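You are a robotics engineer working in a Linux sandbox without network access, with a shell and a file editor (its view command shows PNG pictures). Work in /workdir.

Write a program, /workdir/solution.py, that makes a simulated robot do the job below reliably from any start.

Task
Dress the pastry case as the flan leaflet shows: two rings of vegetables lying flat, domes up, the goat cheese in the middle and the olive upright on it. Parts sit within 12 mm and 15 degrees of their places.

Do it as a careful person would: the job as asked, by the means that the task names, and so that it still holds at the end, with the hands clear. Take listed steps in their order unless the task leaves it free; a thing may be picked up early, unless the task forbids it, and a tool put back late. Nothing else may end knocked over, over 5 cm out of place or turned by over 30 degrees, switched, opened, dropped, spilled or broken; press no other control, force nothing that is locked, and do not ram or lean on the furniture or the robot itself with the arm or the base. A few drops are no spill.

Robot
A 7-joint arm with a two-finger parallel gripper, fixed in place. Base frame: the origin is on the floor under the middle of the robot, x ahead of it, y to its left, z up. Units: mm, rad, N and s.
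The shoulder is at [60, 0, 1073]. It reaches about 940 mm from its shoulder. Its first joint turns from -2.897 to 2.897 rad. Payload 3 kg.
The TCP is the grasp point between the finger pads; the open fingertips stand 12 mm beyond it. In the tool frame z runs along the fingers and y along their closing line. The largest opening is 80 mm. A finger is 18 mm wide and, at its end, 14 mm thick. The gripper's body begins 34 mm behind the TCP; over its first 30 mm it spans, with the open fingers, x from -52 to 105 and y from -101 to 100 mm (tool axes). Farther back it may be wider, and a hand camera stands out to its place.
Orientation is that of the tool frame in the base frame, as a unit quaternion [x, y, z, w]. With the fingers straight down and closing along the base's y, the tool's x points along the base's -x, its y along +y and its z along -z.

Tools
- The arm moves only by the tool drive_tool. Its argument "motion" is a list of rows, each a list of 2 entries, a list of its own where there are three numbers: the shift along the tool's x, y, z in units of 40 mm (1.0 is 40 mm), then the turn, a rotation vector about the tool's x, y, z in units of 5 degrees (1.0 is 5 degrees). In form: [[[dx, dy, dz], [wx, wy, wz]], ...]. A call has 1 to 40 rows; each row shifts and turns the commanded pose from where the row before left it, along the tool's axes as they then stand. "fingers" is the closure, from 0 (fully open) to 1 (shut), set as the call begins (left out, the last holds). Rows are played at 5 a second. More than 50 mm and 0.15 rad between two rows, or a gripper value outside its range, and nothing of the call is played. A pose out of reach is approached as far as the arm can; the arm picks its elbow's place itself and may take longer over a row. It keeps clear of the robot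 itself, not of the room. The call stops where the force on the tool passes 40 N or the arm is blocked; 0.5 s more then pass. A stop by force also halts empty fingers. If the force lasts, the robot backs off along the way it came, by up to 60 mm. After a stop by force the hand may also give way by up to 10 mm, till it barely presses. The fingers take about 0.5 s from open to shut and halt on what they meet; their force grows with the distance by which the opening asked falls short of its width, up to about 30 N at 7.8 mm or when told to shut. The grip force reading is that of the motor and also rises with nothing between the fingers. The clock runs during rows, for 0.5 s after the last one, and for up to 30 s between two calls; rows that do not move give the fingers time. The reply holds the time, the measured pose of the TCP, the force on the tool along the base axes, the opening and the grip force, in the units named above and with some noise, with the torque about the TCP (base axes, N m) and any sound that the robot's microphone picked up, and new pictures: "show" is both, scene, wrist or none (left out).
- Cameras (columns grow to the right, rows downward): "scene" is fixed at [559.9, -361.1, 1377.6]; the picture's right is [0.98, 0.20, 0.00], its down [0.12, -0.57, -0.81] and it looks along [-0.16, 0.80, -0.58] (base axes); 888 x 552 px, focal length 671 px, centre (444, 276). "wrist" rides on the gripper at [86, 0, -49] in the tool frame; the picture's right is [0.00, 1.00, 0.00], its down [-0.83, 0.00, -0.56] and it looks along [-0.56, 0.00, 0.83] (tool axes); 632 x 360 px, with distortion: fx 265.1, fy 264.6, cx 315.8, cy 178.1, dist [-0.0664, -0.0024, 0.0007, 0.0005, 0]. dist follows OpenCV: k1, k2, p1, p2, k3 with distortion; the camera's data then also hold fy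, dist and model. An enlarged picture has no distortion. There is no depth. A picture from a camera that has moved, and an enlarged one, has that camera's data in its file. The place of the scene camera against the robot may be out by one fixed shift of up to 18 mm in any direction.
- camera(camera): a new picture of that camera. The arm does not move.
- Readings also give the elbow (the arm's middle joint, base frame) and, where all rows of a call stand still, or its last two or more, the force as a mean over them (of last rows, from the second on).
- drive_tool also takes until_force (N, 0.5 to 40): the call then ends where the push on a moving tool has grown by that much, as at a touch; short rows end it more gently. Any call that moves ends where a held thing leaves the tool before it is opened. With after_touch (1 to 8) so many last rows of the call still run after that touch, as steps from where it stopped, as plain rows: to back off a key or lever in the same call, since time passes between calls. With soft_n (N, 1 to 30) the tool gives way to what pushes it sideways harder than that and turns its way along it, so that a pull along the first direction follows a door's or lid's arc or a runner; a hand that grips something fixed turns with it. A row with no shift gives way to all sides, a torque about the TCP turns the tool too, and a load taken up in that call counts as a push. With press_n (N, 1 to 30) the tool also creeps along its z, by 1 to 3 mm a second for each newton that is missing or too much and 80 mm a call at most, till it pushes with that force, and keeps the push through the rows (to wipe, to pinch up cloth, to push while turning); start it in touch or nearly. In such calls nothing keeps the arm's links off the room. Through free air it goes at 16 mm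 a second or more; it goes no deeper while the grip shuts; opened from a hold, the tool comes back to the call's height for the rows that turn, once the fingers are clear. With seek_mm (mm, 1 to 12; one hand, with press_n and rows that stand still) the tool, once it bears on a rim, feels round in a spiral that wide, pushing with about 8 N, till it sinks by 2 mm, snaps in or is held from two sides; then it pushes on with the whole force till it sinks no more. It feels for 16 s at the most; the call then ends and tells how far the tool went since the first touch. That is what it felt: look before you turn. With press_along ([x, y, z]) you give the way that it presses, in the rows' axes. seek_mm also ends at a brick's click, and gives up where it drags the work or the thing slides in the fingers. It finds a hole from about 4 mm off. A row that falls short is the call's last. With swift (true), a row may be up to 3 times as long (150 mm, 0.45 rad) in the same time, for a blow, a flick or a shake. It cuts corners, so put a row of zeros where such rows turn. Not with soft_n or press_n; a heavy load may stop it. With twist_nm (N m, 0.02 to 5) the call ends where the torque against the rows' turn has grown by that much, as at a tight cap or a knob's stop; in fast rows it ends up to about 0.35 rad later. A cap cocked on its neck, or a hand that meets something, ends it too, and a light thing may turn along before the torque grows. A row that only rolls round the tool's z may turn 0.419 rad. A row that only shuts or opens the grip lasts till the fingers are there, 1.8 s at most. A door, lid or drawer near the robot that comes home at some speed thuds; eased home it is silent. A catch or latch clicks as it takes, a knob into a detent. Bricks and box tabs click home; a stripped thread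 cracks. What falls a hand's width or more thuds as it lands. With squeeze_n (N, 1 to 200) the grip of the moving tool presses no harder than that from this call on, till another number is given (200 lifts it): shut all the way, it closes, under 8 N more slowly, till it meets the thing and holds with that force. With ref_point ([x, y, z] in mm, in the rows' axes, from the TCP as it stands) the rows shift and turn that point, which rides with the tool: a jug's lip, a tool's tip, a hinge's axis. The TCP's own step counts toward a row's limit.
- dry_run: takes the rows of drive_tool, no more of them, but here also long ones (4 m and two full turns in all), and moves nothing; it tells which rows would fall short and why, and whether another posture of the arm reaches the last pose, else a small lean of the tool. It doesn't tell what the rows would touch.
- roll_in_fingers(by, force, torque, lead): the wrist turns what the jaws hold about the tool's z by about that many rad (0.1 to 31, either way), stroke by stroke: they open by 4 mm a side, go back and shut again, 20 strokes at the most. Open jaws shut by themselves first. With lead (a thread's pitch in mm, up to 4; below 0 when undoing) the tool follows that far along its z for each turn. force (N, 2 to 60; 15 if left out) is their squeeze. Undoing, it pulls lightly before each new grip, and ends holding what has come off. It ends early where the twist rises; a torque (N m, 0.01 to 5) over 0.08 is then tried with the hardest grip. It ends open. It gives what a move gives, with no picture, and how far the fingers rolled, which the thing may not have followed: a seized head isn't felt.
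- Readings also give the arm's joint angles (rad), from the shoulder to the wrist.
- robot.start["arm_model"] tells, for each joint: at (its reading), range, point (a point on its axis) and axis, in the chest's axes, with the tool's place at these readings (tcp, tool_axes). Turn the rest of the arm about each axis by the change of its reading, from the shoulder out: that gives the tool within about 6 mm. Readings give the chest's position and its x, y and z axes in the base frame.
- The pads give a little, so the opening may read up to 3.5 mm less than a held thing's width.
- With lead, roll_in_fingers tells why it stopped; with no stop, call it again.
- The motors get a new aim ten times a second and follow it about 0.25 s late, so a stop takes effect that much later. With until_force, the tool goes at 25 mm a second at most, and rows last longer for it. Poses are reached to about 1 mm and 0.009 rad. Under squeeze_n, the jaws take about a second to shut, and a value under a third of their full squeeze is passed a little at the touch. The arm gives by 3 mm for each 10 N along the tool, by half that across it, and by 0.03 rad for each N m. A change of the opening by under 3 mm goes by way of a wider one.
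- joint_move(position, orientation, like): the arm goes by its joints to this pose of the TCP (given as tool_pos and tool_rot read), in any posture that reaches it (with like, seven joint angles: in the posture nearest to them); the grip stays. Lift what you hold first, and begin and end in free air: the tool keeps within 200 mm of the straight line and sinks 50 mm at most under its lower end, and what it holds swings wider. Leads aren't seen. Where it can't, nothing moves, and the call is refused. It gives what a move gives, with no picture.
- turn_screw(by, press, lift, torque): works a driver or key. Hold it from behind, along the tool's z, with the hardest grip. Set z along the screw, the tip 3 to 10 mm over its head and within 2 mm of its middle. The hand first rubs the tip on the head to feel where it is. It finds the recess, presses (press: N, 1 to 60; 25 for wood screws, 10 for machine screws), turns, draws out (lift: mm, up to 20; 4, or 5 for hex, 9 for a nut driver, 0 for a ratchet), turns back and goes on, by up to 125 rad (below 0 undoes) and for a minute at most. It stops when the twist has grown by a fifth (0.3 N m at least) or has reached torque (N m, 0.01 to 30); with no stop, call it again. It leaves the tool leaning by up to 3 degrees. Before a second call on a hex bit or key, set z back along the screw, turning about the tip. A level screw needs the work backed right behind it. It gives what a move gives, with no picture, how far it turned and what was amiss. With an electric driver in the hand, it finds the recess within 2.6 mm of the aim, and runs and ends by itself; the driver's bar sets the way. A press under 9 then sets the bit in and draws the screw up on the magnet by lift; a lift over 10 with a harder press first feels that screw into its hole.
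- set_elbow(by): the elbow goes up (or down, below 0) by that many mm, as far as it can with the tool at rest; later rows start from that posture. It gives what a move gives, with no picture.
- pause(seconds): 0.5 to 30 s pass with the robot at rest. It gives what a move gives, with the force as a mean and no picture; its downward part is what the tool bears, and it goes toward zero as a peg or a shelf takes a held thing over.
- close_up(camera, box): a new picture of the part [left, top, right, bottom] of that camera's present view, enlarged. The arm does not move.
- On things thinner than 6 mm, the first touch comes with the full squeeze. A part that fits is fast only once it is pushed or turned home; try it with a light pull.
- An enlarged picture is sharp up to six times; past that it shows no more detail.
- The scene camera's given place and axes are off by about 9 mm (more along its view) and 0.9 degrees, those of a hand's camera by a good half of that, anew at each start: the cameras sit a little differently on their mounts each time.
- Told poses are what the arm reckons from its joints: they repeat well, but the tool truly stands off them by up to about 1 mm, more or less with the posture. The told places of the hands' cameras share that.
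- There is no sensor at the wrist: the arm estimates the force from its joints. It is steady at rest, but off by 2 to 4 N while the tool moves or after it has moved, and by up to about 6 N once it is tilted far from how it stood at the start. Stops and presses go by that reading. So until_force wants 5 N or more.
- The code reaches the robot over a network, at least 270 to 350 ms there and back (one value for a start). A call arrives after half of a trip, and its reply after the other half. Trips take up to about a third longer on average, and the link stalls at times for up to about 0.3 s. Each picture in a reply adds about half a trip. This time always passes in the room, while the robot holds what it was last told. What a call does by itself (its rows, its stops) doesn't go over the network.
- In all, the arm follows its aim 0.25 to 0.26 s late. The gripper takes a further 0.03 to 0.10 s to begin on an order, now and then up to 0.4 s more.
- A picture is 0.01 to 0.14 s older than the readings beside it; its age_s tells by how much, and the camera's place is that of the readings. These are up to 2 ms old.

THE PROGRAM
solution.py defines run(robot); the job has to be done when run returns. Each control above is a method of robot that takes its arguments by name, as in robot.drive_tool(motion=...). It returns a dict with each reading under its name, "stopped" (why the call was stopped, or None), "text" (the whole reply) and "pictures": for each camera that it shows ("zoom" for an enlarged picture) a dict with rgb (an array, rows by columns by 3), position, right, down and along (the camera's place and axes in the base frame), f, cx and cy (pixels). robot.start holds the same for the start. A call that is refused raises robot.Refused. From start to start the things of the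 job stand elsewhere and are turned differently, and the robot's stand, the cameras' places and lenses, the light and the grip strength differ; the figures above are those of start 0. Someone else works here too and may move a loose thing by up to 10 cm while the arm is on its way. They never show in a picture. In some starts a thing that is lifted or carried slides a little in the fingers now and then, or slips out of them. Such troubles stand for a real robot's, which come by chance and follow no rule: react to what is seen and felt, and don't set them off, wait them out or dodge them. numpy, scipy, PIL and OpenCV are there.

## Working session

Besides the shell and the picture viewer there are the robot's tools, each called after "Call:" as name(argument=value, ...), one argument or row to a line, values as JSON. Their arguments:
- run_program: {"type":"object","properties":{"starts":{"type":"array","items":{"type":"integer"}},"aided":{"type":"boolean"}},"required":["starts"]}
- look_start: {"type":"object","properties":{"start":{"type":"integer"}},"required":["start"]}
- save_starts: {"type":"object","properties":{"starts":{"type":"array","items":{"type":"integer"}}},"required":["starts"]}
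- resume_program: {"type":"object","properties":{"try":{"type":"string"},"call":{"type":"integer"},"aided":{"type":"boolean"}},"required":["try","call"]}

Start 0 reads:
clock: 0.0
tool_pos: [356.8, 130.3, 1068.5]
tool_rot: [-0.001, 1.0, 0.001, 0.0]
force: [0.0, 0.0, 0.0]
ft_torque: [0.0, 0.0, 0.0]
width: 80.0
grip_force: 0.0
joint angles: [1.096, -0.874, -0.609, 2.707, -0.478, 1.248, 0.838]
elbow: [10.9, -198.9, 1328.1]
chest position: [0.0, -0.0, 1072.9]
chest axes: [[1.0, 0.0, 0.0], [0.0, 1.0, 0.0], [0.0, 0.0, 1.0]]
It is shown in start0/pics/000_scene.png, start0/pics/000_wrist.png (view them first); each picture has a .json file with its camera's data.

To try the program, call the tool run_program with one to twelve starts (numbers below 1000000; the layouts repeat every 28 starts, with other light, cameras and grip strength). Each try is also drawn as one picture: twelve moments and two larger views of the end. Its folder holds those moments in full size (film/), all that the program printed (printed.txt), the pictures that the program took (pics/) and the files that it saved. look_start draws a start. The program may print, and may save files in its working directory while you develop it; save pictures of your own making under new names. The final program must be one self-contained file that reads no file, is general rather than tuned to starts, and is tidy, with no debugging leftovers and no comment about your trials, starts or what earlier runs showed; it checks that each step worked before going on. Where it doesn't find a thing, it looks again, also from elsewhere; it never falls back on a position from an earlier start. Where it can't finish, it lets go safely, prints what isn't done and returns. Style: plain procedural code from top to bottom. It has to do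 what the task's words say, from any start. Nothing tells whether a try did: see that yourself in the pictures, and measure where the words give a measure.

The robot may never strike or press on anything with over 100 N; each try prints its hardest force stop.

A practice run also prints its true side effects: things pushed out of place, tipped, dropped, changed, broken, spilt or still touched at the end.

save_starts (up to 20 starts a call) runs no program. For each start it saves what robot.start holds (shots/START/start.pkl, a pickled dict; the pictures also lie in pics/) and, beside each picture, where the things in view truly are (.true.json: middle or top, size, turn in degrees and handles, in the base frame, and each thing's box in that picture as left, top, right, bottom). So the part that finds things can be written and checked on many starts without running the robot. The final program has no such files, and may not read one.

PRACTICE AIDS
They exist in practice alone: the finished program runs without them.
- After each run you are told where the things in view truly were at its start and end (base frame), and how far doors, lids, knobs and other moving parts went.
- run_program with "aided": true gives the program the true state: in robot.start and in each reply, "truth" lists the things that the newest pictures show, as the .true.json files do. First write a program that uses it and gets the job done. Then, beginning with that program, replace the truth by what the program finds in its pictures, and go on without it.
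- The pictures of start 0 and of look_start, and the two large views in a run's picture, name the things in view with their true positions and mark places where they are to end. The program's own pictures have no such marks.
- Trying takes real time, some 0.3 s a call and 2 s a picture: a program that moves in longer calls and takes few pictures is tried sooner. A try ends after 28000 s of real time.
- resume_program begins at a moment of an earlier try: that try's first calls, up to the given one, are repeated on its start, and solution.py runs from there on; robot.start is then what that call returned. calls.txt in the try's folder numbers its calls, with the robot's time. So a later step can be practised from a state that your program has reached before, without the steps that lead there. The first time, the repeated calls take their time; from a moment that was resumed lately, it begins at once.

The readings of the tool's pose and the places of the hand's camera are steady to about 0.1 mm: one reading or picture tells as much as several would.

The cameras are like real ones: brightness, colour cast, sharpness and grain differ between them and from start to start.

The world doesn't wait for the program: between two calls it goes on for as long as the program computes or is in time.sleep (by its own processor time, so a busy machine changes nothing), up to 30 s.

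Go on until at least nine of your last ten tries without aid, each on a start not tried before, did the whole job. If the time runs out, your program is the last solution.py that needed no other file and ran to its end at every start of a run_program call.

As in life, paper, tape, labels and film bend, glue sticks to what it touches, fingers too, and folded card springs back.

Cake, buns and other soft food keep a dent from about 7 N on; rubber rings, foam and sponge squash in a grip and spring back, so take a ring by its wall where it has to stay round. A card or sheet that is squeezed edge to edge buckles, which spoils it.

```bash
cd /workdir; ls -laR . | head -50; cat start0/pics/*.json; nproc; free -g; python3 -V; pip list 2>/dev/null
```

```text
.:
total 16
drwxr-xr-x  4 agent agent 4096 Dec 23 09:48 .
drwxr-xr-x 22 root  root  4096 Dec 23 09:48 ..
drwxr-xr-x  2 agent agent 4096 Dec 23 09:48 pics
drwxr-xr-x  3 agent agent 4096 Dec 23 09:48 start0

./pics:
total 8
drwxr-xr-x 2 agent agent 4096 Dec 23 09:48 .
drwxr-xr-x 4 agent agent 4096 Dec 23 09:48 ..

./start0:
total 12
drwxr-xr-x 3 agent agent 4096 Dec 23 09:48 .
drwxr-xr-x 4 agent agent 4096 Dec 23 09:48 ..
drwxr-xr-x 2 agent agent 4096 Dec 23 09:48 pics

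./start0/pics:
total 1228
drwxr-xr-x 2 agent agent   4096 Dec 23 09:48 .
drwxr-xr-x 3 agent agent   4096 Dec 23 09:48 ..
-rw-r--r-- 1 agent agent    196 Jan  1  1970 000_scene.json
-rw-r--r-- 1 agent agent 914401 Jan  1  1970 000_scene.png
-rw-r--r-- 1 agent agent    272 Jan  1  1970 000_wrist.json
-rw-r--r-- 1 agent agent 321030 Jan  1  1970 000_wrist.png
{"position": [559.9, -361.1, 1377.6], "right": [0.9801, 0.1987, 0.0], "down": [0.1154, -0.5691, -0.8141], "along": [-0.1617, 0.7979, -0.5807], "f": 670.6, "cx": 444.0, "cy": 276.0, "age_s": 0.102}{"position": [270.3, 130.8, 1117.7], "right": [-0.0011, 1.0, 0.0009], "down": [0.8269, 0.0004, 0.5625], "along": [0.5625, 0.0013, -0.8269], "f": 265.1, "cx": 315.8, "cy": 178.1, "fy": 264.6, "dist": [-0.0664, -0.0024, 0.0007, 0.0005, 0], "model": "radial", "age_s": 0.103}2
               total        used        free      shared  buff/cache   available
Mem:               3           0           3           0           0           3
Swap:              0           0           0
Python 3.13.15
```

View /workdir/start0/pics/000_scene.png

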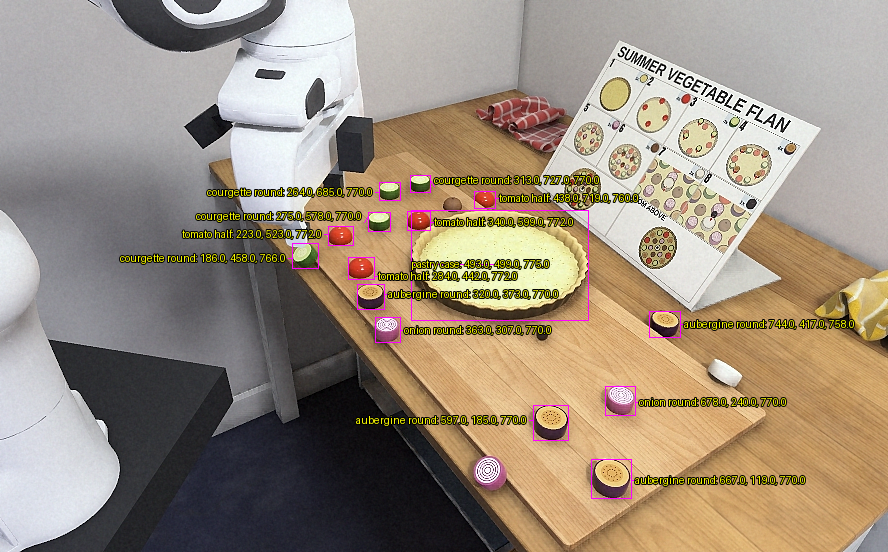

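View /workdir/start0/pics/000_wrist.png

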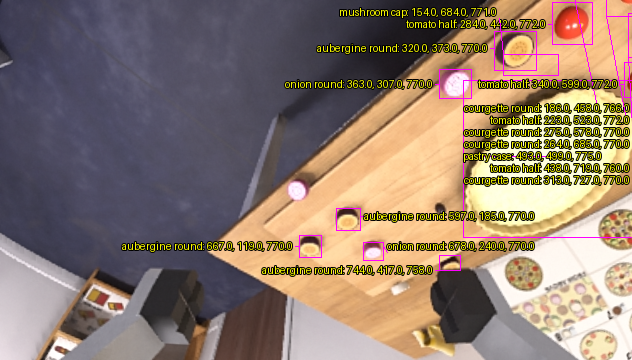

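Call:
save_starts(
  starts=[0,1,2,3,4,5,6,7,8,9,10,11,12,13],
)

```text
shots/0: start.pkl, pics/000_scene.true.json, pics/000_wrist.true.json
shots/1: start.pkl, pics/000_scene.true.json, pics/000_wrist.true.json
shots/2: start.pkl, pics/000_scene.true.json, pics/000_wrist.true.json
shots/3: start.pkl, pics/000_scene.true.json, pics/000_wrist.true.json
shots/4: start.pkl, pics/000_scene.true.json, pics/000_wrist.true.json
shots/5: start.pkl, pics/000_scene.true.json, pics/000_wrist.true.json
shots/6: start.pkl, pics/000_scene.true.json, pics/000_wrist.true.json
shots/7: start.pkl, pics/000_scene.true.json, pics/000_wrist.true.json
shots/8: start.pkl, pics/000_scene.true.json, pics/000_wrist.true.json
shots/9: start.pkl, pics/000_scene.true.json, pics/000_wrist.true.json
shots/10: start.pkl, pics/000_scene.true.json, pics/000_wrist.true.json
shots/11: start.pkl, pics/000_scene.true.json, pics/000_wrist.true.json
shots/12: start.pkl, pics/000_scene.true.json, pics/000_wrist.true.json
shots/13: start.pkl, pics/000_scene.true.json, pics/000_wrist.true.json
```

Call:
look_start(
  start=1,
)

```text
clock: 0.0
tool_pos: [129.1, 359.8, 1010.1]
tool_rot: [0.0, 1.0, 0.0, 0.0]
force: [0.0, 0.0, 0.0]
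ft_torque: [0.0, 0.0, 0.0]
width: 80.0
grip_force: 0.0
joint angles: [1.36, -0.483, 0.023, 2.724, 0.014, 0.901, 1.37]
elbow: [42.9, -71.9, 1391.0]
chest position: [0.0, -0.0, 1073.2]
chest axes: [[1.0, 0.0, 0.0], [0.0, 1.0, 0.0], [0.0, 0.0, 1.0]]
pictures: runs/002_start1/pics/000_scene.png, runs/002_start1/pics/000_wrist.png
```

View /workdir/runs/002_start1/pics/000_scene.png

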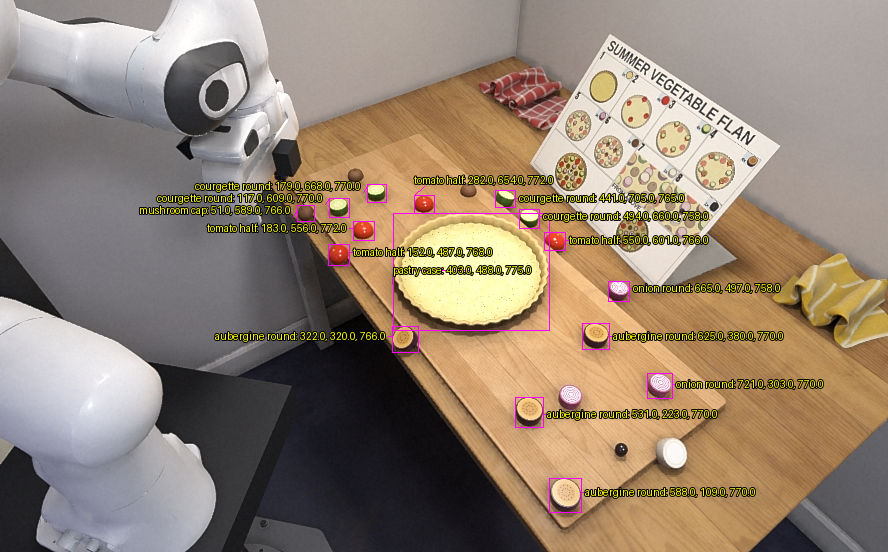

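View /workdir/runs/002_start1/pics/000_wrist.png

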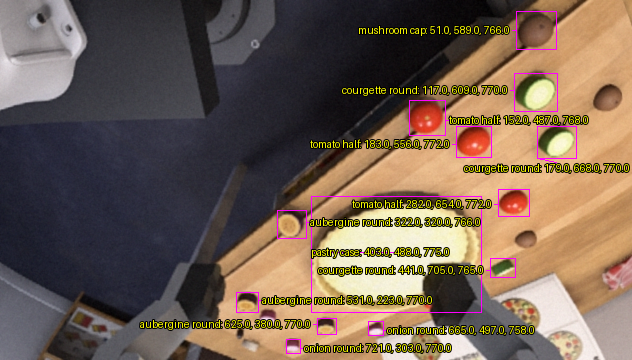

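```bash
cd /workdir; cat > solution.py <<'E'
def run(robot):
    for box in ([520,30,830,320],[560,50,700,160],[660,90,810,200],[540,110,680,220],[620,140,780,290],[610,205,710,290],[280,150,600,350]):
        r=robot.close_up(camera="scene",box=box)
        p=r["pictures"]["zoom"]
        print(box,{k:(v if k!='rgb' else v.shape) for k,v in p.items()})
    print(r["text"])
    print(r.keys())
    for t in robot.start.get("truth",[]): print(t)
E
```

```text
(no output)
```

Call:
run_program(
  starts=[0],
  aided=true,
)

```text
start 0: the program ran to its end; ended at 4 s after 7 calls; force stops 0; side effects: none; picture: runs/003_start0/film.png
truly, at the start (base frame, mm): pastry case middle [493.0, 499.0, 775.0], turned 41.0 degrees; tomato half middle [284.0, 442.0, 772.0], turned -63.0 degrees; courgette round middle [186.0, 458.0, 766.0], turned -97.0 degrees; aubergine round middle [597.0, 185.0, 770.0], turned 143.0 degrees; tomato half middle [223.0, 523.0, 772.0], turned -156.0 degrees; courgette round middle [275.0, 578.0, 770.0], turned -98.0 degrees; aubergine round middle [667.0, 119.0, 770.0], turned -12.0 degrees; tomato half middle [340.0, 599.0, 772.0], turned -47.0 degrees; courgette round middle [264.0, 685.0, 770.0], turned -22.0 degrees; aubergine round middle [320.0, 373.0, 770.0], turned -134.0 degrees; tomato half middle [438.0, 719.0, 760.0], turned 112.0 degrees; courgette round middle [313.0, 727.0, 770.0], turned 136.0 degrees; aubergine round middle [744.0, 417.0, 758.0], turned 140.0 degrees; onion round middle [363.0, 307.0, 770.0], turned -99.0 degrees; onion round middle [678.0, 240.0, 770.0], turned 54.0 degrees; mushroom cap middle [154.0, 684.0, 771.0], turned 40.0 degrees
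truly, at the end (base frame, mm): pastry case middle [493.0, 499.0, 775.0], turned 41.0 degrees; tomato half middle [284.0, 442.0, 772.0], turned -63.0 degrees; courgette round middle [186.0, 458.0, 766.0], turned -97.0 degrees; aubergine round middle [597.0, 185.0, 770.0], turned 143.0 degrees; tomato half middle [223.0, 523.0, 772.0], turned -156.0 degrees; courgette round middle [275.0, 578.0, 770.0], turned -98.0 degrees; aubergine round middle [667.0, 119.0, 770.0], turned -12.0 degrees; tomato half middle [340.0, 599.0, 772.0], turned -47.0 degrees; courgette round middle [264.0, 685.0, 770.0], turned -22.0 degrees; aubergine round middle [320.0, 373.0, 770.0], turned -134.0 degrees; tomato half middle [438.0, 719.0, 760.0], turned 112.0 degrees; courgette round middle [313.0, 727.0, 770.0], turned 136.0 degrees; aubergine round middle [744.0, 417.0, 758.0], turned 140.0 degrees; onion round middle [363.0, 307.0, 770.0], turned -99.0 degrees; onion round middle [678.0, 240.0, 770.0], turned 54.0 degrees; mushroom cap middle [154.0, 684.0, 771.0], turned 40.0 degrees
 'f': 1850.9, 'cx': 455.0, 'cy': 347.8, 'age_s': 0.099, 'rgb': (552, 888, 3)}
2.76 times; it has an f, cx and cy of its own
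dict_keys(['stopped', 'text', '2.76 times; it has an f, cx and cy of its own', 'truth', 'pictures'])
{'name': 'pastry case', 'centre': [493.0, 499.0, 775.0], 'size': [272.0, 272.0, 26.0], 'yaw': 41.0, 'tilt': 0, 'foot_top_z': [762.0, 788.0]}
{'name': 'tomato half', 'centre': [284.0, 442.0, 772.0], 'size': [40.0, 40.0, 21.0], 'yaw': -63.0, 'tilt': 0, 'foot_top_z': [762.0, 783.0]}
{'name': 'courgette round', 'centre': [186.0, 458.0, 766.0], 'size': [38.0, 38.0, 17.0], 'yaw': -97.0, 'tilt': 30, 'foot_top_z': [746.0, 787.0]}
{'name': 'aubergine round', 'centre': [597.0, 185.0, 770.0], 'size': [40.0, 40.0, 17.0], 'yaw': 143.0, 'tilt': 0, 'foot_top_z': [762.0, 779.0]}
{'name': 'tomato half', 'centre': [223.0, 523.0, 772.0], 'size': [40.0, 40.0, 21.0], 'yaw': -156.0, 'tilt': 0, 'foot_top_z': [762.0, 783.0]}
{'name': 'courgette round', 'centre': [275.0, 578.0, 770.0], 'size': [38.0, 38.0, 17.0], 'yaw': -98.0, 'tilt': 0, 'foot_top_z': [762.0, 779.0]}
{'name': 'aubergine round', 'centre': [667.0, 119.0, 770.0], 'size': [40.0, 40.0, 17.0], 'yaw': -12.0, 'tilt': 0, 'foot_top_z': [762.0, 779.0]}
{'name': 'tomato half', 'centre': [340.0, 599.0, 772.0], 'size': [40.0, 40.0, 21.0], 'yaw': -47.0, 'tilt': 0, 'foot_top_z': [762.0, 783.0]}
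{'name': 'courgette round', 'centre': [264.0, 685.0, 770.0], 'size': [38.0, 38.0, 17.0], 'yaw': -22.0, 'tilt': 0, 'foot_top_z': [762.0, 779.0]}
{'name': 'aubergine round', 'centre': [320.0, 373.0, 770.0], 'size': [40.0, 40.0, 17.0], 'yaw': -134.0, 'tilt': 0, 'foot_top_z': [762.0, 779.0]}
{'name': 'tomato half', 'centre': [438.0, 719.0, 760.0], 'size': [40.0, 40.0, 21.0], 'yaw': 112.0, 'tilt': 0, 'foot_top_z': [750.0, 771.0]}
{'name': 'courgette round', 'centre': [313.0, 727.0, 770.0], 'size': [38.0, 38.0, 17.0], 'yaw': 136.0, 'tilt': 0, 'foot_top_z': [762.0, 779.0]}
{'name': 'aubergine round', 'centre': [744.0, 417.0, 758.0], 'size': [40.0, 40.0, 17.0], 'yaw': 140.0, 'tilt': 0, 'foot_top_z': [750.0, 767.0]}
{'name': 'onion round', 'centre': [363.0, 307.0, 770.0], 'size': [34.0, 34.0, 17.0], 'yaw': -99.0, 'tilt': 0, 'foot_top_z': [762.0, 779.0]}
{'name': 'onion round', 'centre': [678.0, 240.0, 770.0], 'size': [34.0, 34.0, 17.0], 'yaw': 54.0, 'tilt': 0, 'foot_top_z': [762.0, 779.0]}
{'name': 'mushroom cap', 'centre': [154.0, 684.0, 771.0], 'size': [34.0, 34.0, 18.0], 'yaw': 40.0, 'tilt': 0, 'foot_top_z': [762.0, 780.0]}
```

```bash
cd /workdir; ls -R runs/003_start0; head -12 runs/003_start0/printed.txt
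```

```text
runs/003_start0:
calls.txt
film
film.png
pics
printed.txt
solution.py

runs/003_start0/film:
00_0s.png
01_0s.png
02_0s.png
03_0s.png
04_0s.png
05_0s.png
06_4s.png
07_4s.png
08_4s.png
09_4s.png
10_4s.png
11_4s.png

runs/003_start0/pics:
000_scene.json
000_scene.png
000_wrist.json
000_wrist.png
001_zoom.json
001_zoom.png
002_zoom.json
002_zoom.png
003_zoom.json
003_zoom.png
004_zoom.json
004_zoom.png
005_zoom.json
005_zoom.png
006_zoom.json
006_zoom.png
007_zoom.json
007_zoom.png
[520, 30, 830, 320] {'position': array([ 559.9, -361.1, 1377.6]), 'right': array([0.9801, 0.1987, 0.    ]), 'down': array([ 0.1154, -0.5691, -0.8141]), 'along': array([-0.1617,  0.7979, -0.5807]), 'f': 1276.5, 'cx': 42.9, 'cy': 468.2, 'age_s': 0.079, 'rgb': (552, 888, 3)}
[560, 50, 700, 160] {'position': array([ 559.9, -361.1, 1377.6]), 'right': array([0.9801, 0.1987, 0.    ]), 'down': array([ 0.1154, -0.5691, -0.8141]), 'along': array([-0.1617,  0.7979, -0.5807]), 'f': 3365.3, 'cx': -489.4, 'cy': 1134.1, 'age_s': 0.111, 'rgb': (552, 888, 3)}
[660, 90, 810, 200] {'position': array([ 559.9, -361.1, 1377.6]), 'right': array([0.9801, 0.1987, 0.    ]), 'down': array([ 0.1154, -0.5691, -0.8141]), 'along': array([-0.1617,  0.7979, -0.5807]), 'f': 3365.3, 'cx': -1016.3, 'cy': 933.4, 'age_s': 0.109, 'rgb': (552, 888, 3)}
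[540, 110, 680, 220] {'position': array([ 559.9, -361.1, 1377.6]), 'right': array([0.9801, 0.1987, 0.    ]), 'down': array([ 0.1154, -0.5691, -0.8141]), 'along': array([-0.1617,  0.7979, -0.5807]), 'f': 3365.3, 'cx': -389.0, 'cy': 833.0, 'age_s': 0.088, 'rgb': (552, 888, 3)}
[620, 140, 780, 290] {'position': array([ 559.9, -361.1, 1377.6]), 'right': array([0.9801, 0.1987, 0.    ]), 'down': array([ 0.1154, -0.5691, -0.8141]), 'along': array([-0.1617,  0.7979, -0.5807]), 'f': 2467.9, 'cx': -498.1, 'cy': 500.5, 'age_s': 0.099, 'rgb': (552, 888, 3)}
[610, 205, 710, 290] {'position': array([ 559.9, -361.1, 1377.6]), 'right': array([0.9801, 0.1987, 0.    ]), 'down': array([ 0.1154, -0.5691, -0.8141]), 'along': array([-0.1617,  0.7979, -0.5807]), 'f': 4355.1, 'cx': -958.7, 'cy': 461.1, 'age_s': 0.111, 'rgb': (552, 888, 3)}
[280, 150, 600, 350] {'position': array([ 559.9, -361.1, 1377.6]), 'right': array([0.9801, 0.1987, 0.    ]), 'down': array([ 0.1154, -0.5691, -0.8141]), 'along': array([-0.1617,  0.7979, -0.5807]), 'f': 1850.9, 'cx': 455.0, 'cy': 347.8, 'age_s': 0.099, 'rgb': (552, 888, 3)}
2.76 times; it has an f, cx and cy of its own
dict_keys(['stopped', 'text', '2.76 times; it has an f, cx and cy of its own', 'truth', 'pictures'])
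{'name': 'pastry case', 'centre': [493.0, 499.0, 775.0], 'size': [272.0, 272.0, 26.0], 'yaw': 41.0, 'tilt': 0, 'foot_top_z': [762.0, 788.0]}
{'name': 'tomato half', 'centre': [284.0, 442.0, 772.0], 'size': [40.0, 40.0, 21.0], 'yaw': -63.0, 'tilt': 0, 'foot_top_z': [762.0, 783.0]}
{'name': 'courgette round', 'centre': [186.0, 458.0, 766.0], 'size': [38.0, 38.0, 17.0], 'yaw': -97.0, 'tilt': 30, 'foot_top_z': [746.0, 787.0]}
```

View /workdir/runs/003_start0/film.png

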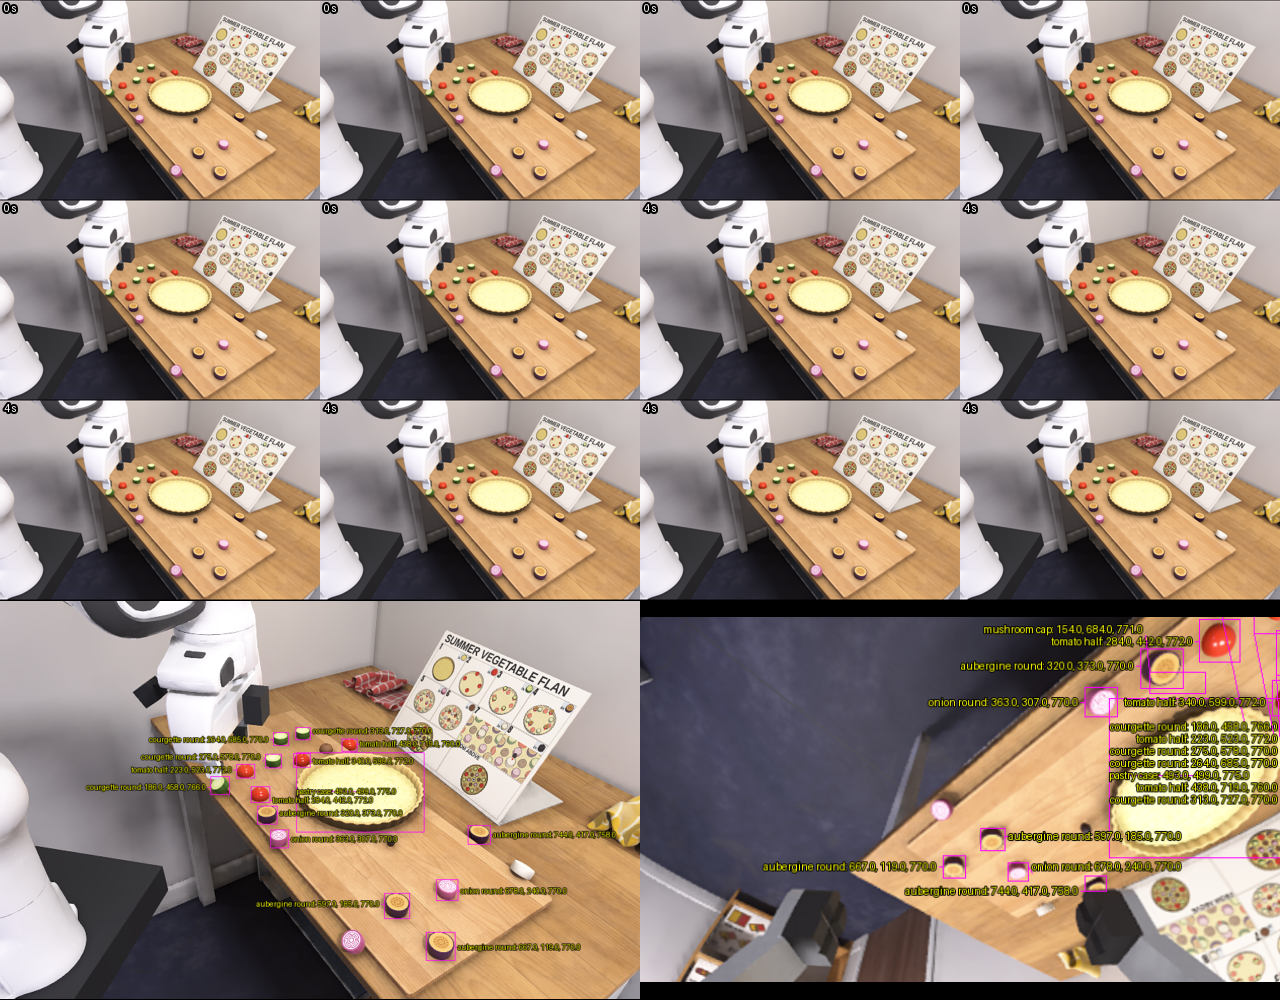

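View /workdir/runs/003_start0/pics/001_zoom.png

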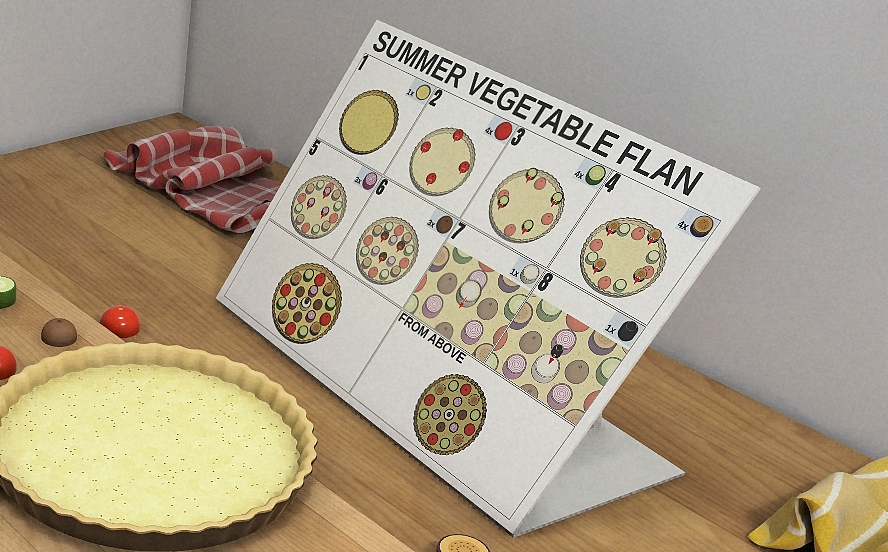

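View /workdir/runs/003_start0/pics/005_zoom.png

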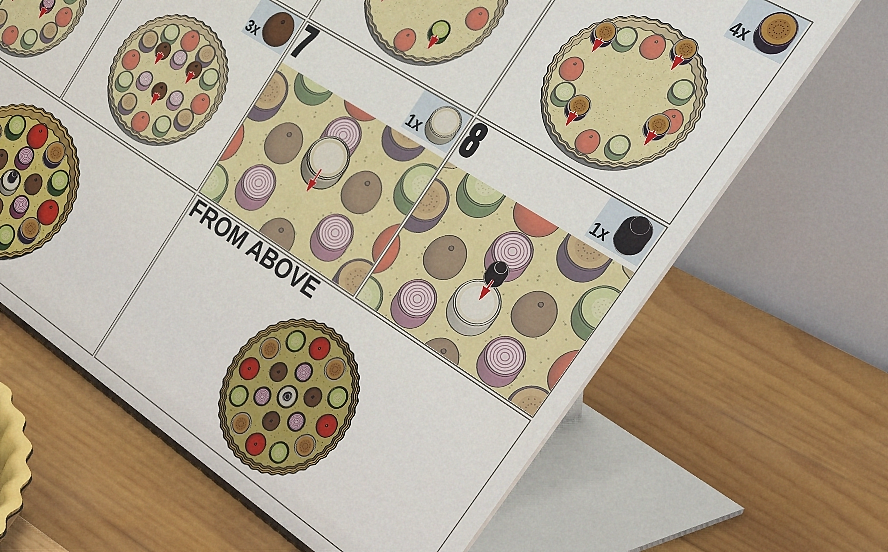

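View /workdir/runs/003_start0/pics/006_zoom.png

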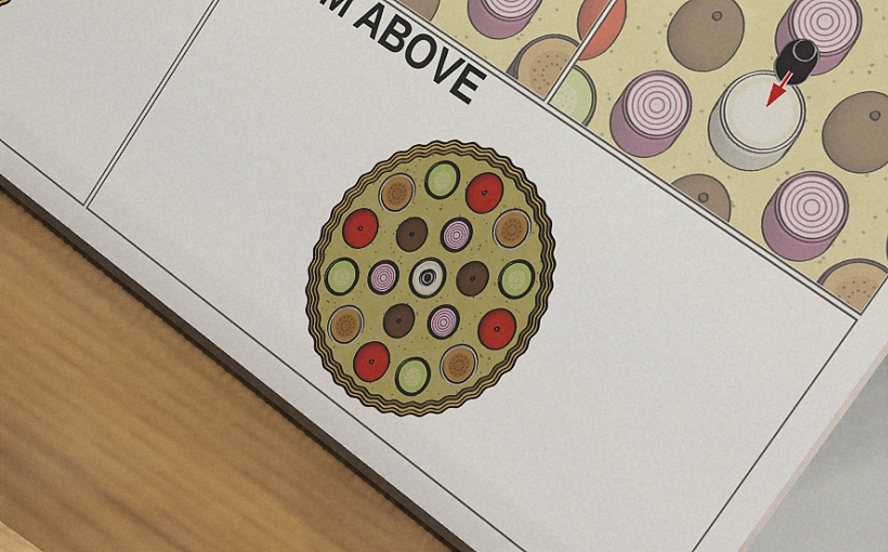

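View /workdir/runs/003_start0/pics/007_zoom.png

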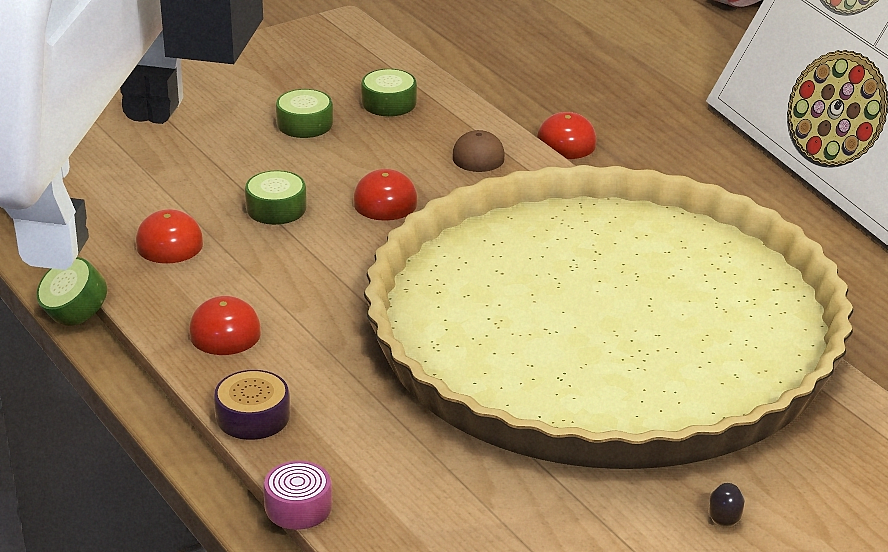

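```bash
cd /workdir; mkdir -p work; cat > work/mont.py <<'E'
import pickle,cv2,numpy as np,json
for g in range(0,14,4):
    ims=[]
    for i in range(g,g+4):
        try: s=pickle.load(open(f'shots/{i}/start.pkl','rb'))
        except: ims.append(np.zeros((552,888,3),np.uint8)); continue
        im=s['pictures']['scene']['rgb'][...,::-1].copy()
        cv2.putText(im,str(i),(10,30),0,1,(0,0,255),2)
        ims.append(im)
        p=s['pictures']['scene']
        print(i,s['tool_pos'],s['tool_rot'],s['joint angles'],s['chest position'],p['position'],p['along'],p['f'],s['pictures']['wrist']['f'])
    cv2.imwrite(f'work/m{g}.png',np.vstack([np.hstack(ims[:2]),np.hstack(ims[2:])]))
for i in range(14):
    t=json.load(open(f'shots/{i}/pics/000_scene.true.json'))['things']
    print(i,t[0]['centre'],t[0]['yaw'],[(a['name'][:3],a['tilt'],a['foot_top_z']) for a in t[1:] if a['tilt']>0], sorted(set(a['name'] for a in t)))
E
python3 work/mont.py
```

```text
0 [356.8, 130.3, 1068.5] [-0.001, 1.0, 0.001, 0.0] [1.096, -0.874, -0.609, 2.707, -0.478, 1.248, 0.838] [0.0, -0.0, 1072.9] [ 559.9 -361.1 1377.6] [-0.1617  0.7979 -0.5807] 670.6 265.1
1 [129.1, 359.8, 1010.1] [0.0, 1.0, 0.0, 0.0] [1.36, -0.483, 0.023, 2.724, 0.014, 0.901, 1.37] [0.0, -0.0, 1073.2] [ 479.8 -221.2 1533.1] [-0.1298  0.6629 -0.7373] 575.3 265.1
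2 [391.9, 302.7, 1026.6] [0.001, 1.0, 0.0, 0.0] [0.735, -0.239, 0.005, 2.457, 0.0, 0.923, 0.742] [-0.0, 0.1, 1073.0] [-190.4  359.8 1347.2] [ 0.7974  0.0436 -0.6018] 670.2 265.1
3 [409.0, 247.3, 1101.3] [0.0, 1.0, 0.0, 0.0] [0.613, -0.387, 0.003, 2.396, 0.0, 1.131, 0.616] [-0.0, 0.1, 1073.0] [ 641.4 -860.6 2088.8] [-0.1257  0.6835 -0.7191] 758.3 265.1
4 [73.0, 530.4, 1062.9] [0.0, 1.0, 0.0, 0.0] [1.415, -0.042, 0.129, 2.142, 0.007, 1.042, 1.541] [0.1, 0.1, 1072.9] [ 860.2 -367.6 1359.2] [-0.3583  0.7477 -0.5591] 639.4 265.1
5 [371.5, 419.1, 1033.6] [0.0, 1.0, 0.0, 0.0] [0.929, -0.035, 0.002, 2.211, 0.0, 0.963, 0.932] [-0.1, 0.0, 1072.9] [ 432.6 -378.  1399.4] [-0.1021  0.7801 -0.6172] 678.9 265.1
6 [223.6, 338.4, 1022.3] [0.0, 1.0, 0.0, 0.0] [1.101, -0.469, 0.019, 2.681, 0.01, 0.93, 1.114] [0.0, -0.0, 1072.9] [ 610.1 -385.4 1908.1] [-0.0579  0.5933 -0.8029] 758.3 265.1
7 [342.7, 336.0, 1073.1] [0.0, 1.0, 0.0, 0.0] [0.934, -0.328, -0.059, 2.416, -0.023, 1.054, 0.888] [-0.1, 0.0, 1073.0] [ 285.9 -331.4 1355.5] [ 0.0122  0.8139 -0.5809] 634.3 265.1
8 [398.3, 359.7, 1086.7] [0.0, 1.0, 0.0, 0.0] [0.812, -0.171, 0.003, 2.224, 0.0, 1.089, 0.815] [0.0, -0.1, 1072.9] [-388.1  520.8 1597.4] [ 0.5918  0.0337 -0.8054] 618.0 265.1
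9 [124.2, 354.4, 1042.4] [0.0, 1.0, 0.0, 0.0] [1.358, -0.555, 0.033, 2.69, 0.021, 1.007, 1.375] [-0.1, 0.2, 1072.9] [ 918.6 -541.3 1573.2] [-0.4292  0.6973 -0.574 ] 758.3 265.1
10 [186.2, 502.4, 1093.0] [0.0, 1.0, 0.0, 0.001] [1.311, -0.105, 0.014, 2.133, 0.0, 1.112, 1.325] [-0.0, 0.1, 1073.0] [ 538.1 -352.2 1438.8] [-0.1145  0.7622 -0.6371] 629.9 265.1
11 [519.4, 71.4, 1013.2] [-0.001, 1.0, -0.001, 0.0] [0.154, -0.173, 0.002, 2.428, -0.002, 0.887, 0.154] [-0.0, -0.1, 1073.0] [ 791.1  -98.4 1667.7] [-0.2639  0.4374 -0.8597] 490.7 265.1
12 [489.3, 213.4, 1041.4] [0.0, 1.0, 0.0, 0.0] [0.461, -0.169, 0.0, 2.342, 0.0, 0.967, 0.463] [-0.0, 0.1, 1073.0] [ 387.7  -29.5 2103.4] [-0.0515  0.3339 -0.9412] 758.3 265.1
13 [71.5, 386.9, 1004.2] [0.0, 1.0, 0.0, 0.0] [1.255, -0.417, 0.291, 2.672, 0.152, 0.878, 1.424] [-0.1, 0.0, 1072.9] [ 693.9 -572.2 1592.1] [-0.1875  0.779  -0.5983] 758.3 265.1
0 [493.0, 499.0, 775.0] 41.0 [('cou', 30, [746.0, 787.0])] ['aubergine round', 'courgette round', 'mushroom cap', 'onion round', 'pastry case', 'tomato half']
1 [403.0, 488.0, 775.0] -45.0 [('tom', 24, [747.0, 788.0]), ('aub', 26, [747.0, 785.0]), ('tom', 19, [747.0, 786.0]), ('cou', 23, [747.0, 783.0]), ('mus', 27, [749.0, 782.0])] ['aubergine round', 'courgette round', 'mushroom cap', 'onion round', 'pastry case', 'tomato half']
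2 [509.0, 382.0, 775.0] -45.0 [('cou', 25, [747.0, 783.0]), ('mus', 30, [749.0, 783.0]), ('oni', 29, [749.0, 782.0])] ['aubergine round', 'courgette round', 'mushroom cap', 'onion round', 'pastry case', 'tomato half']
3 [438.0, 382.0, 775.0] -45.0 [('tom', 32, [745.0, 793.0]), ('aub', 24, [747.0, 784.0]), ('cou', 26, [746.0, 785.0])] ['aubergine round', 'courgette round', 'mushroom cap', 'onion round', 'pastry case', 'tomato half']
4 [509.0, 382.0, 775.0] -45.0 [('oni', 32, [748.0, 783.0])] ['aubergine round', 'courgette round', 'mushroom cap', 'onion round', 'pastry case', 'tomato half']
5 [403.0, 417.0, 775.0] -45.0 [('tom', 18, [750.0, 783.0]), ('aub', 20, [747.0, 782.0]), ('mus', 29, [747.0, 785.0])] ['aubergine round', 'courgette round', 'mushroom cap', 'onion round', 'pastry case', 'tomato half']
6 [509.0, 453.0, 775.0] -45.0 [('tom', 28, [749.0, 788.0]), ('aub', 24, [747.0, 784.0]), ('aub', 20, [748.0, 781.0]), ('oni', 26, [750.0, 780.0])] ['aubergine round', 'courgette round', 'mushroom cap', 'onion round', 'pastry case', 'tomato half']
7 [297.0, 453.0, 775.0] -45.0 [('tom', 32, [747.0, 791.0]), ('aub', 26, [748.0, 784.0]), ('cou', 22, [748.0, 781.0])] ['aubergine round', 'courgette round', 'mushroom cap', 'onion round', 'pastry case', 'tomato half']
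8 [291.0, 532.0, 775.0] -45.0 [('tom', 24, [748.0, 787.0]), ('tom', 27, [750.0, 787.0]), ('aub', 19, [747.0, 781.0]), ('mus', 26, [748.0, 783.0])] ['aubergine round', 'courgette round', 'mushroom cap', 'onion round', 'pastry case', 'tomato half']
9 [368.0, 382.0, 775.0] -45.0 [('cou', 27, [749.0, 783.0]), ('aub', 20, [748.0, 781.0])] ['aubergine round', 'courgette round', 'mushroom cap', 'onion round', 'pastry case', 'tomato half']
10 [438.0, 453.0, 775.0] -45.0 [('cou', 22, [747.0, 782.0]), ('oni', 26, [747.0, 783.0])] ['aubergine round', 'courgette round', 'mushroom cap', 'onion round', 'pastry case', 'tomato half']
11 [509.0, 382.0, 775.0] -45.0 [('tom', 27, [749.0, 788.0]), ('oni', 29, [746.0, 784.0])] ['aubergine round', 'courgette round', 'mushroom cap', 'onion round', 'pastry case', 'tomato half']
12 [368.0, 453.0, 775.0] -45.0 [('tom', 26, [748.0, 788.0]), ('aub', 24, [750.0, 782.0])] ['aubergine round', 'courgette round', 'mushroom cap', 'onion round', 'pastry case', 'tomato half']
13 [438.0, 453.0, 775.0] -45.0 [('oni', 32, [749.0, 783.0])] ['aubergine round', 'courgette round', 'mushroom cap', 'onion round', 'pastry case', 'tomato half']
```

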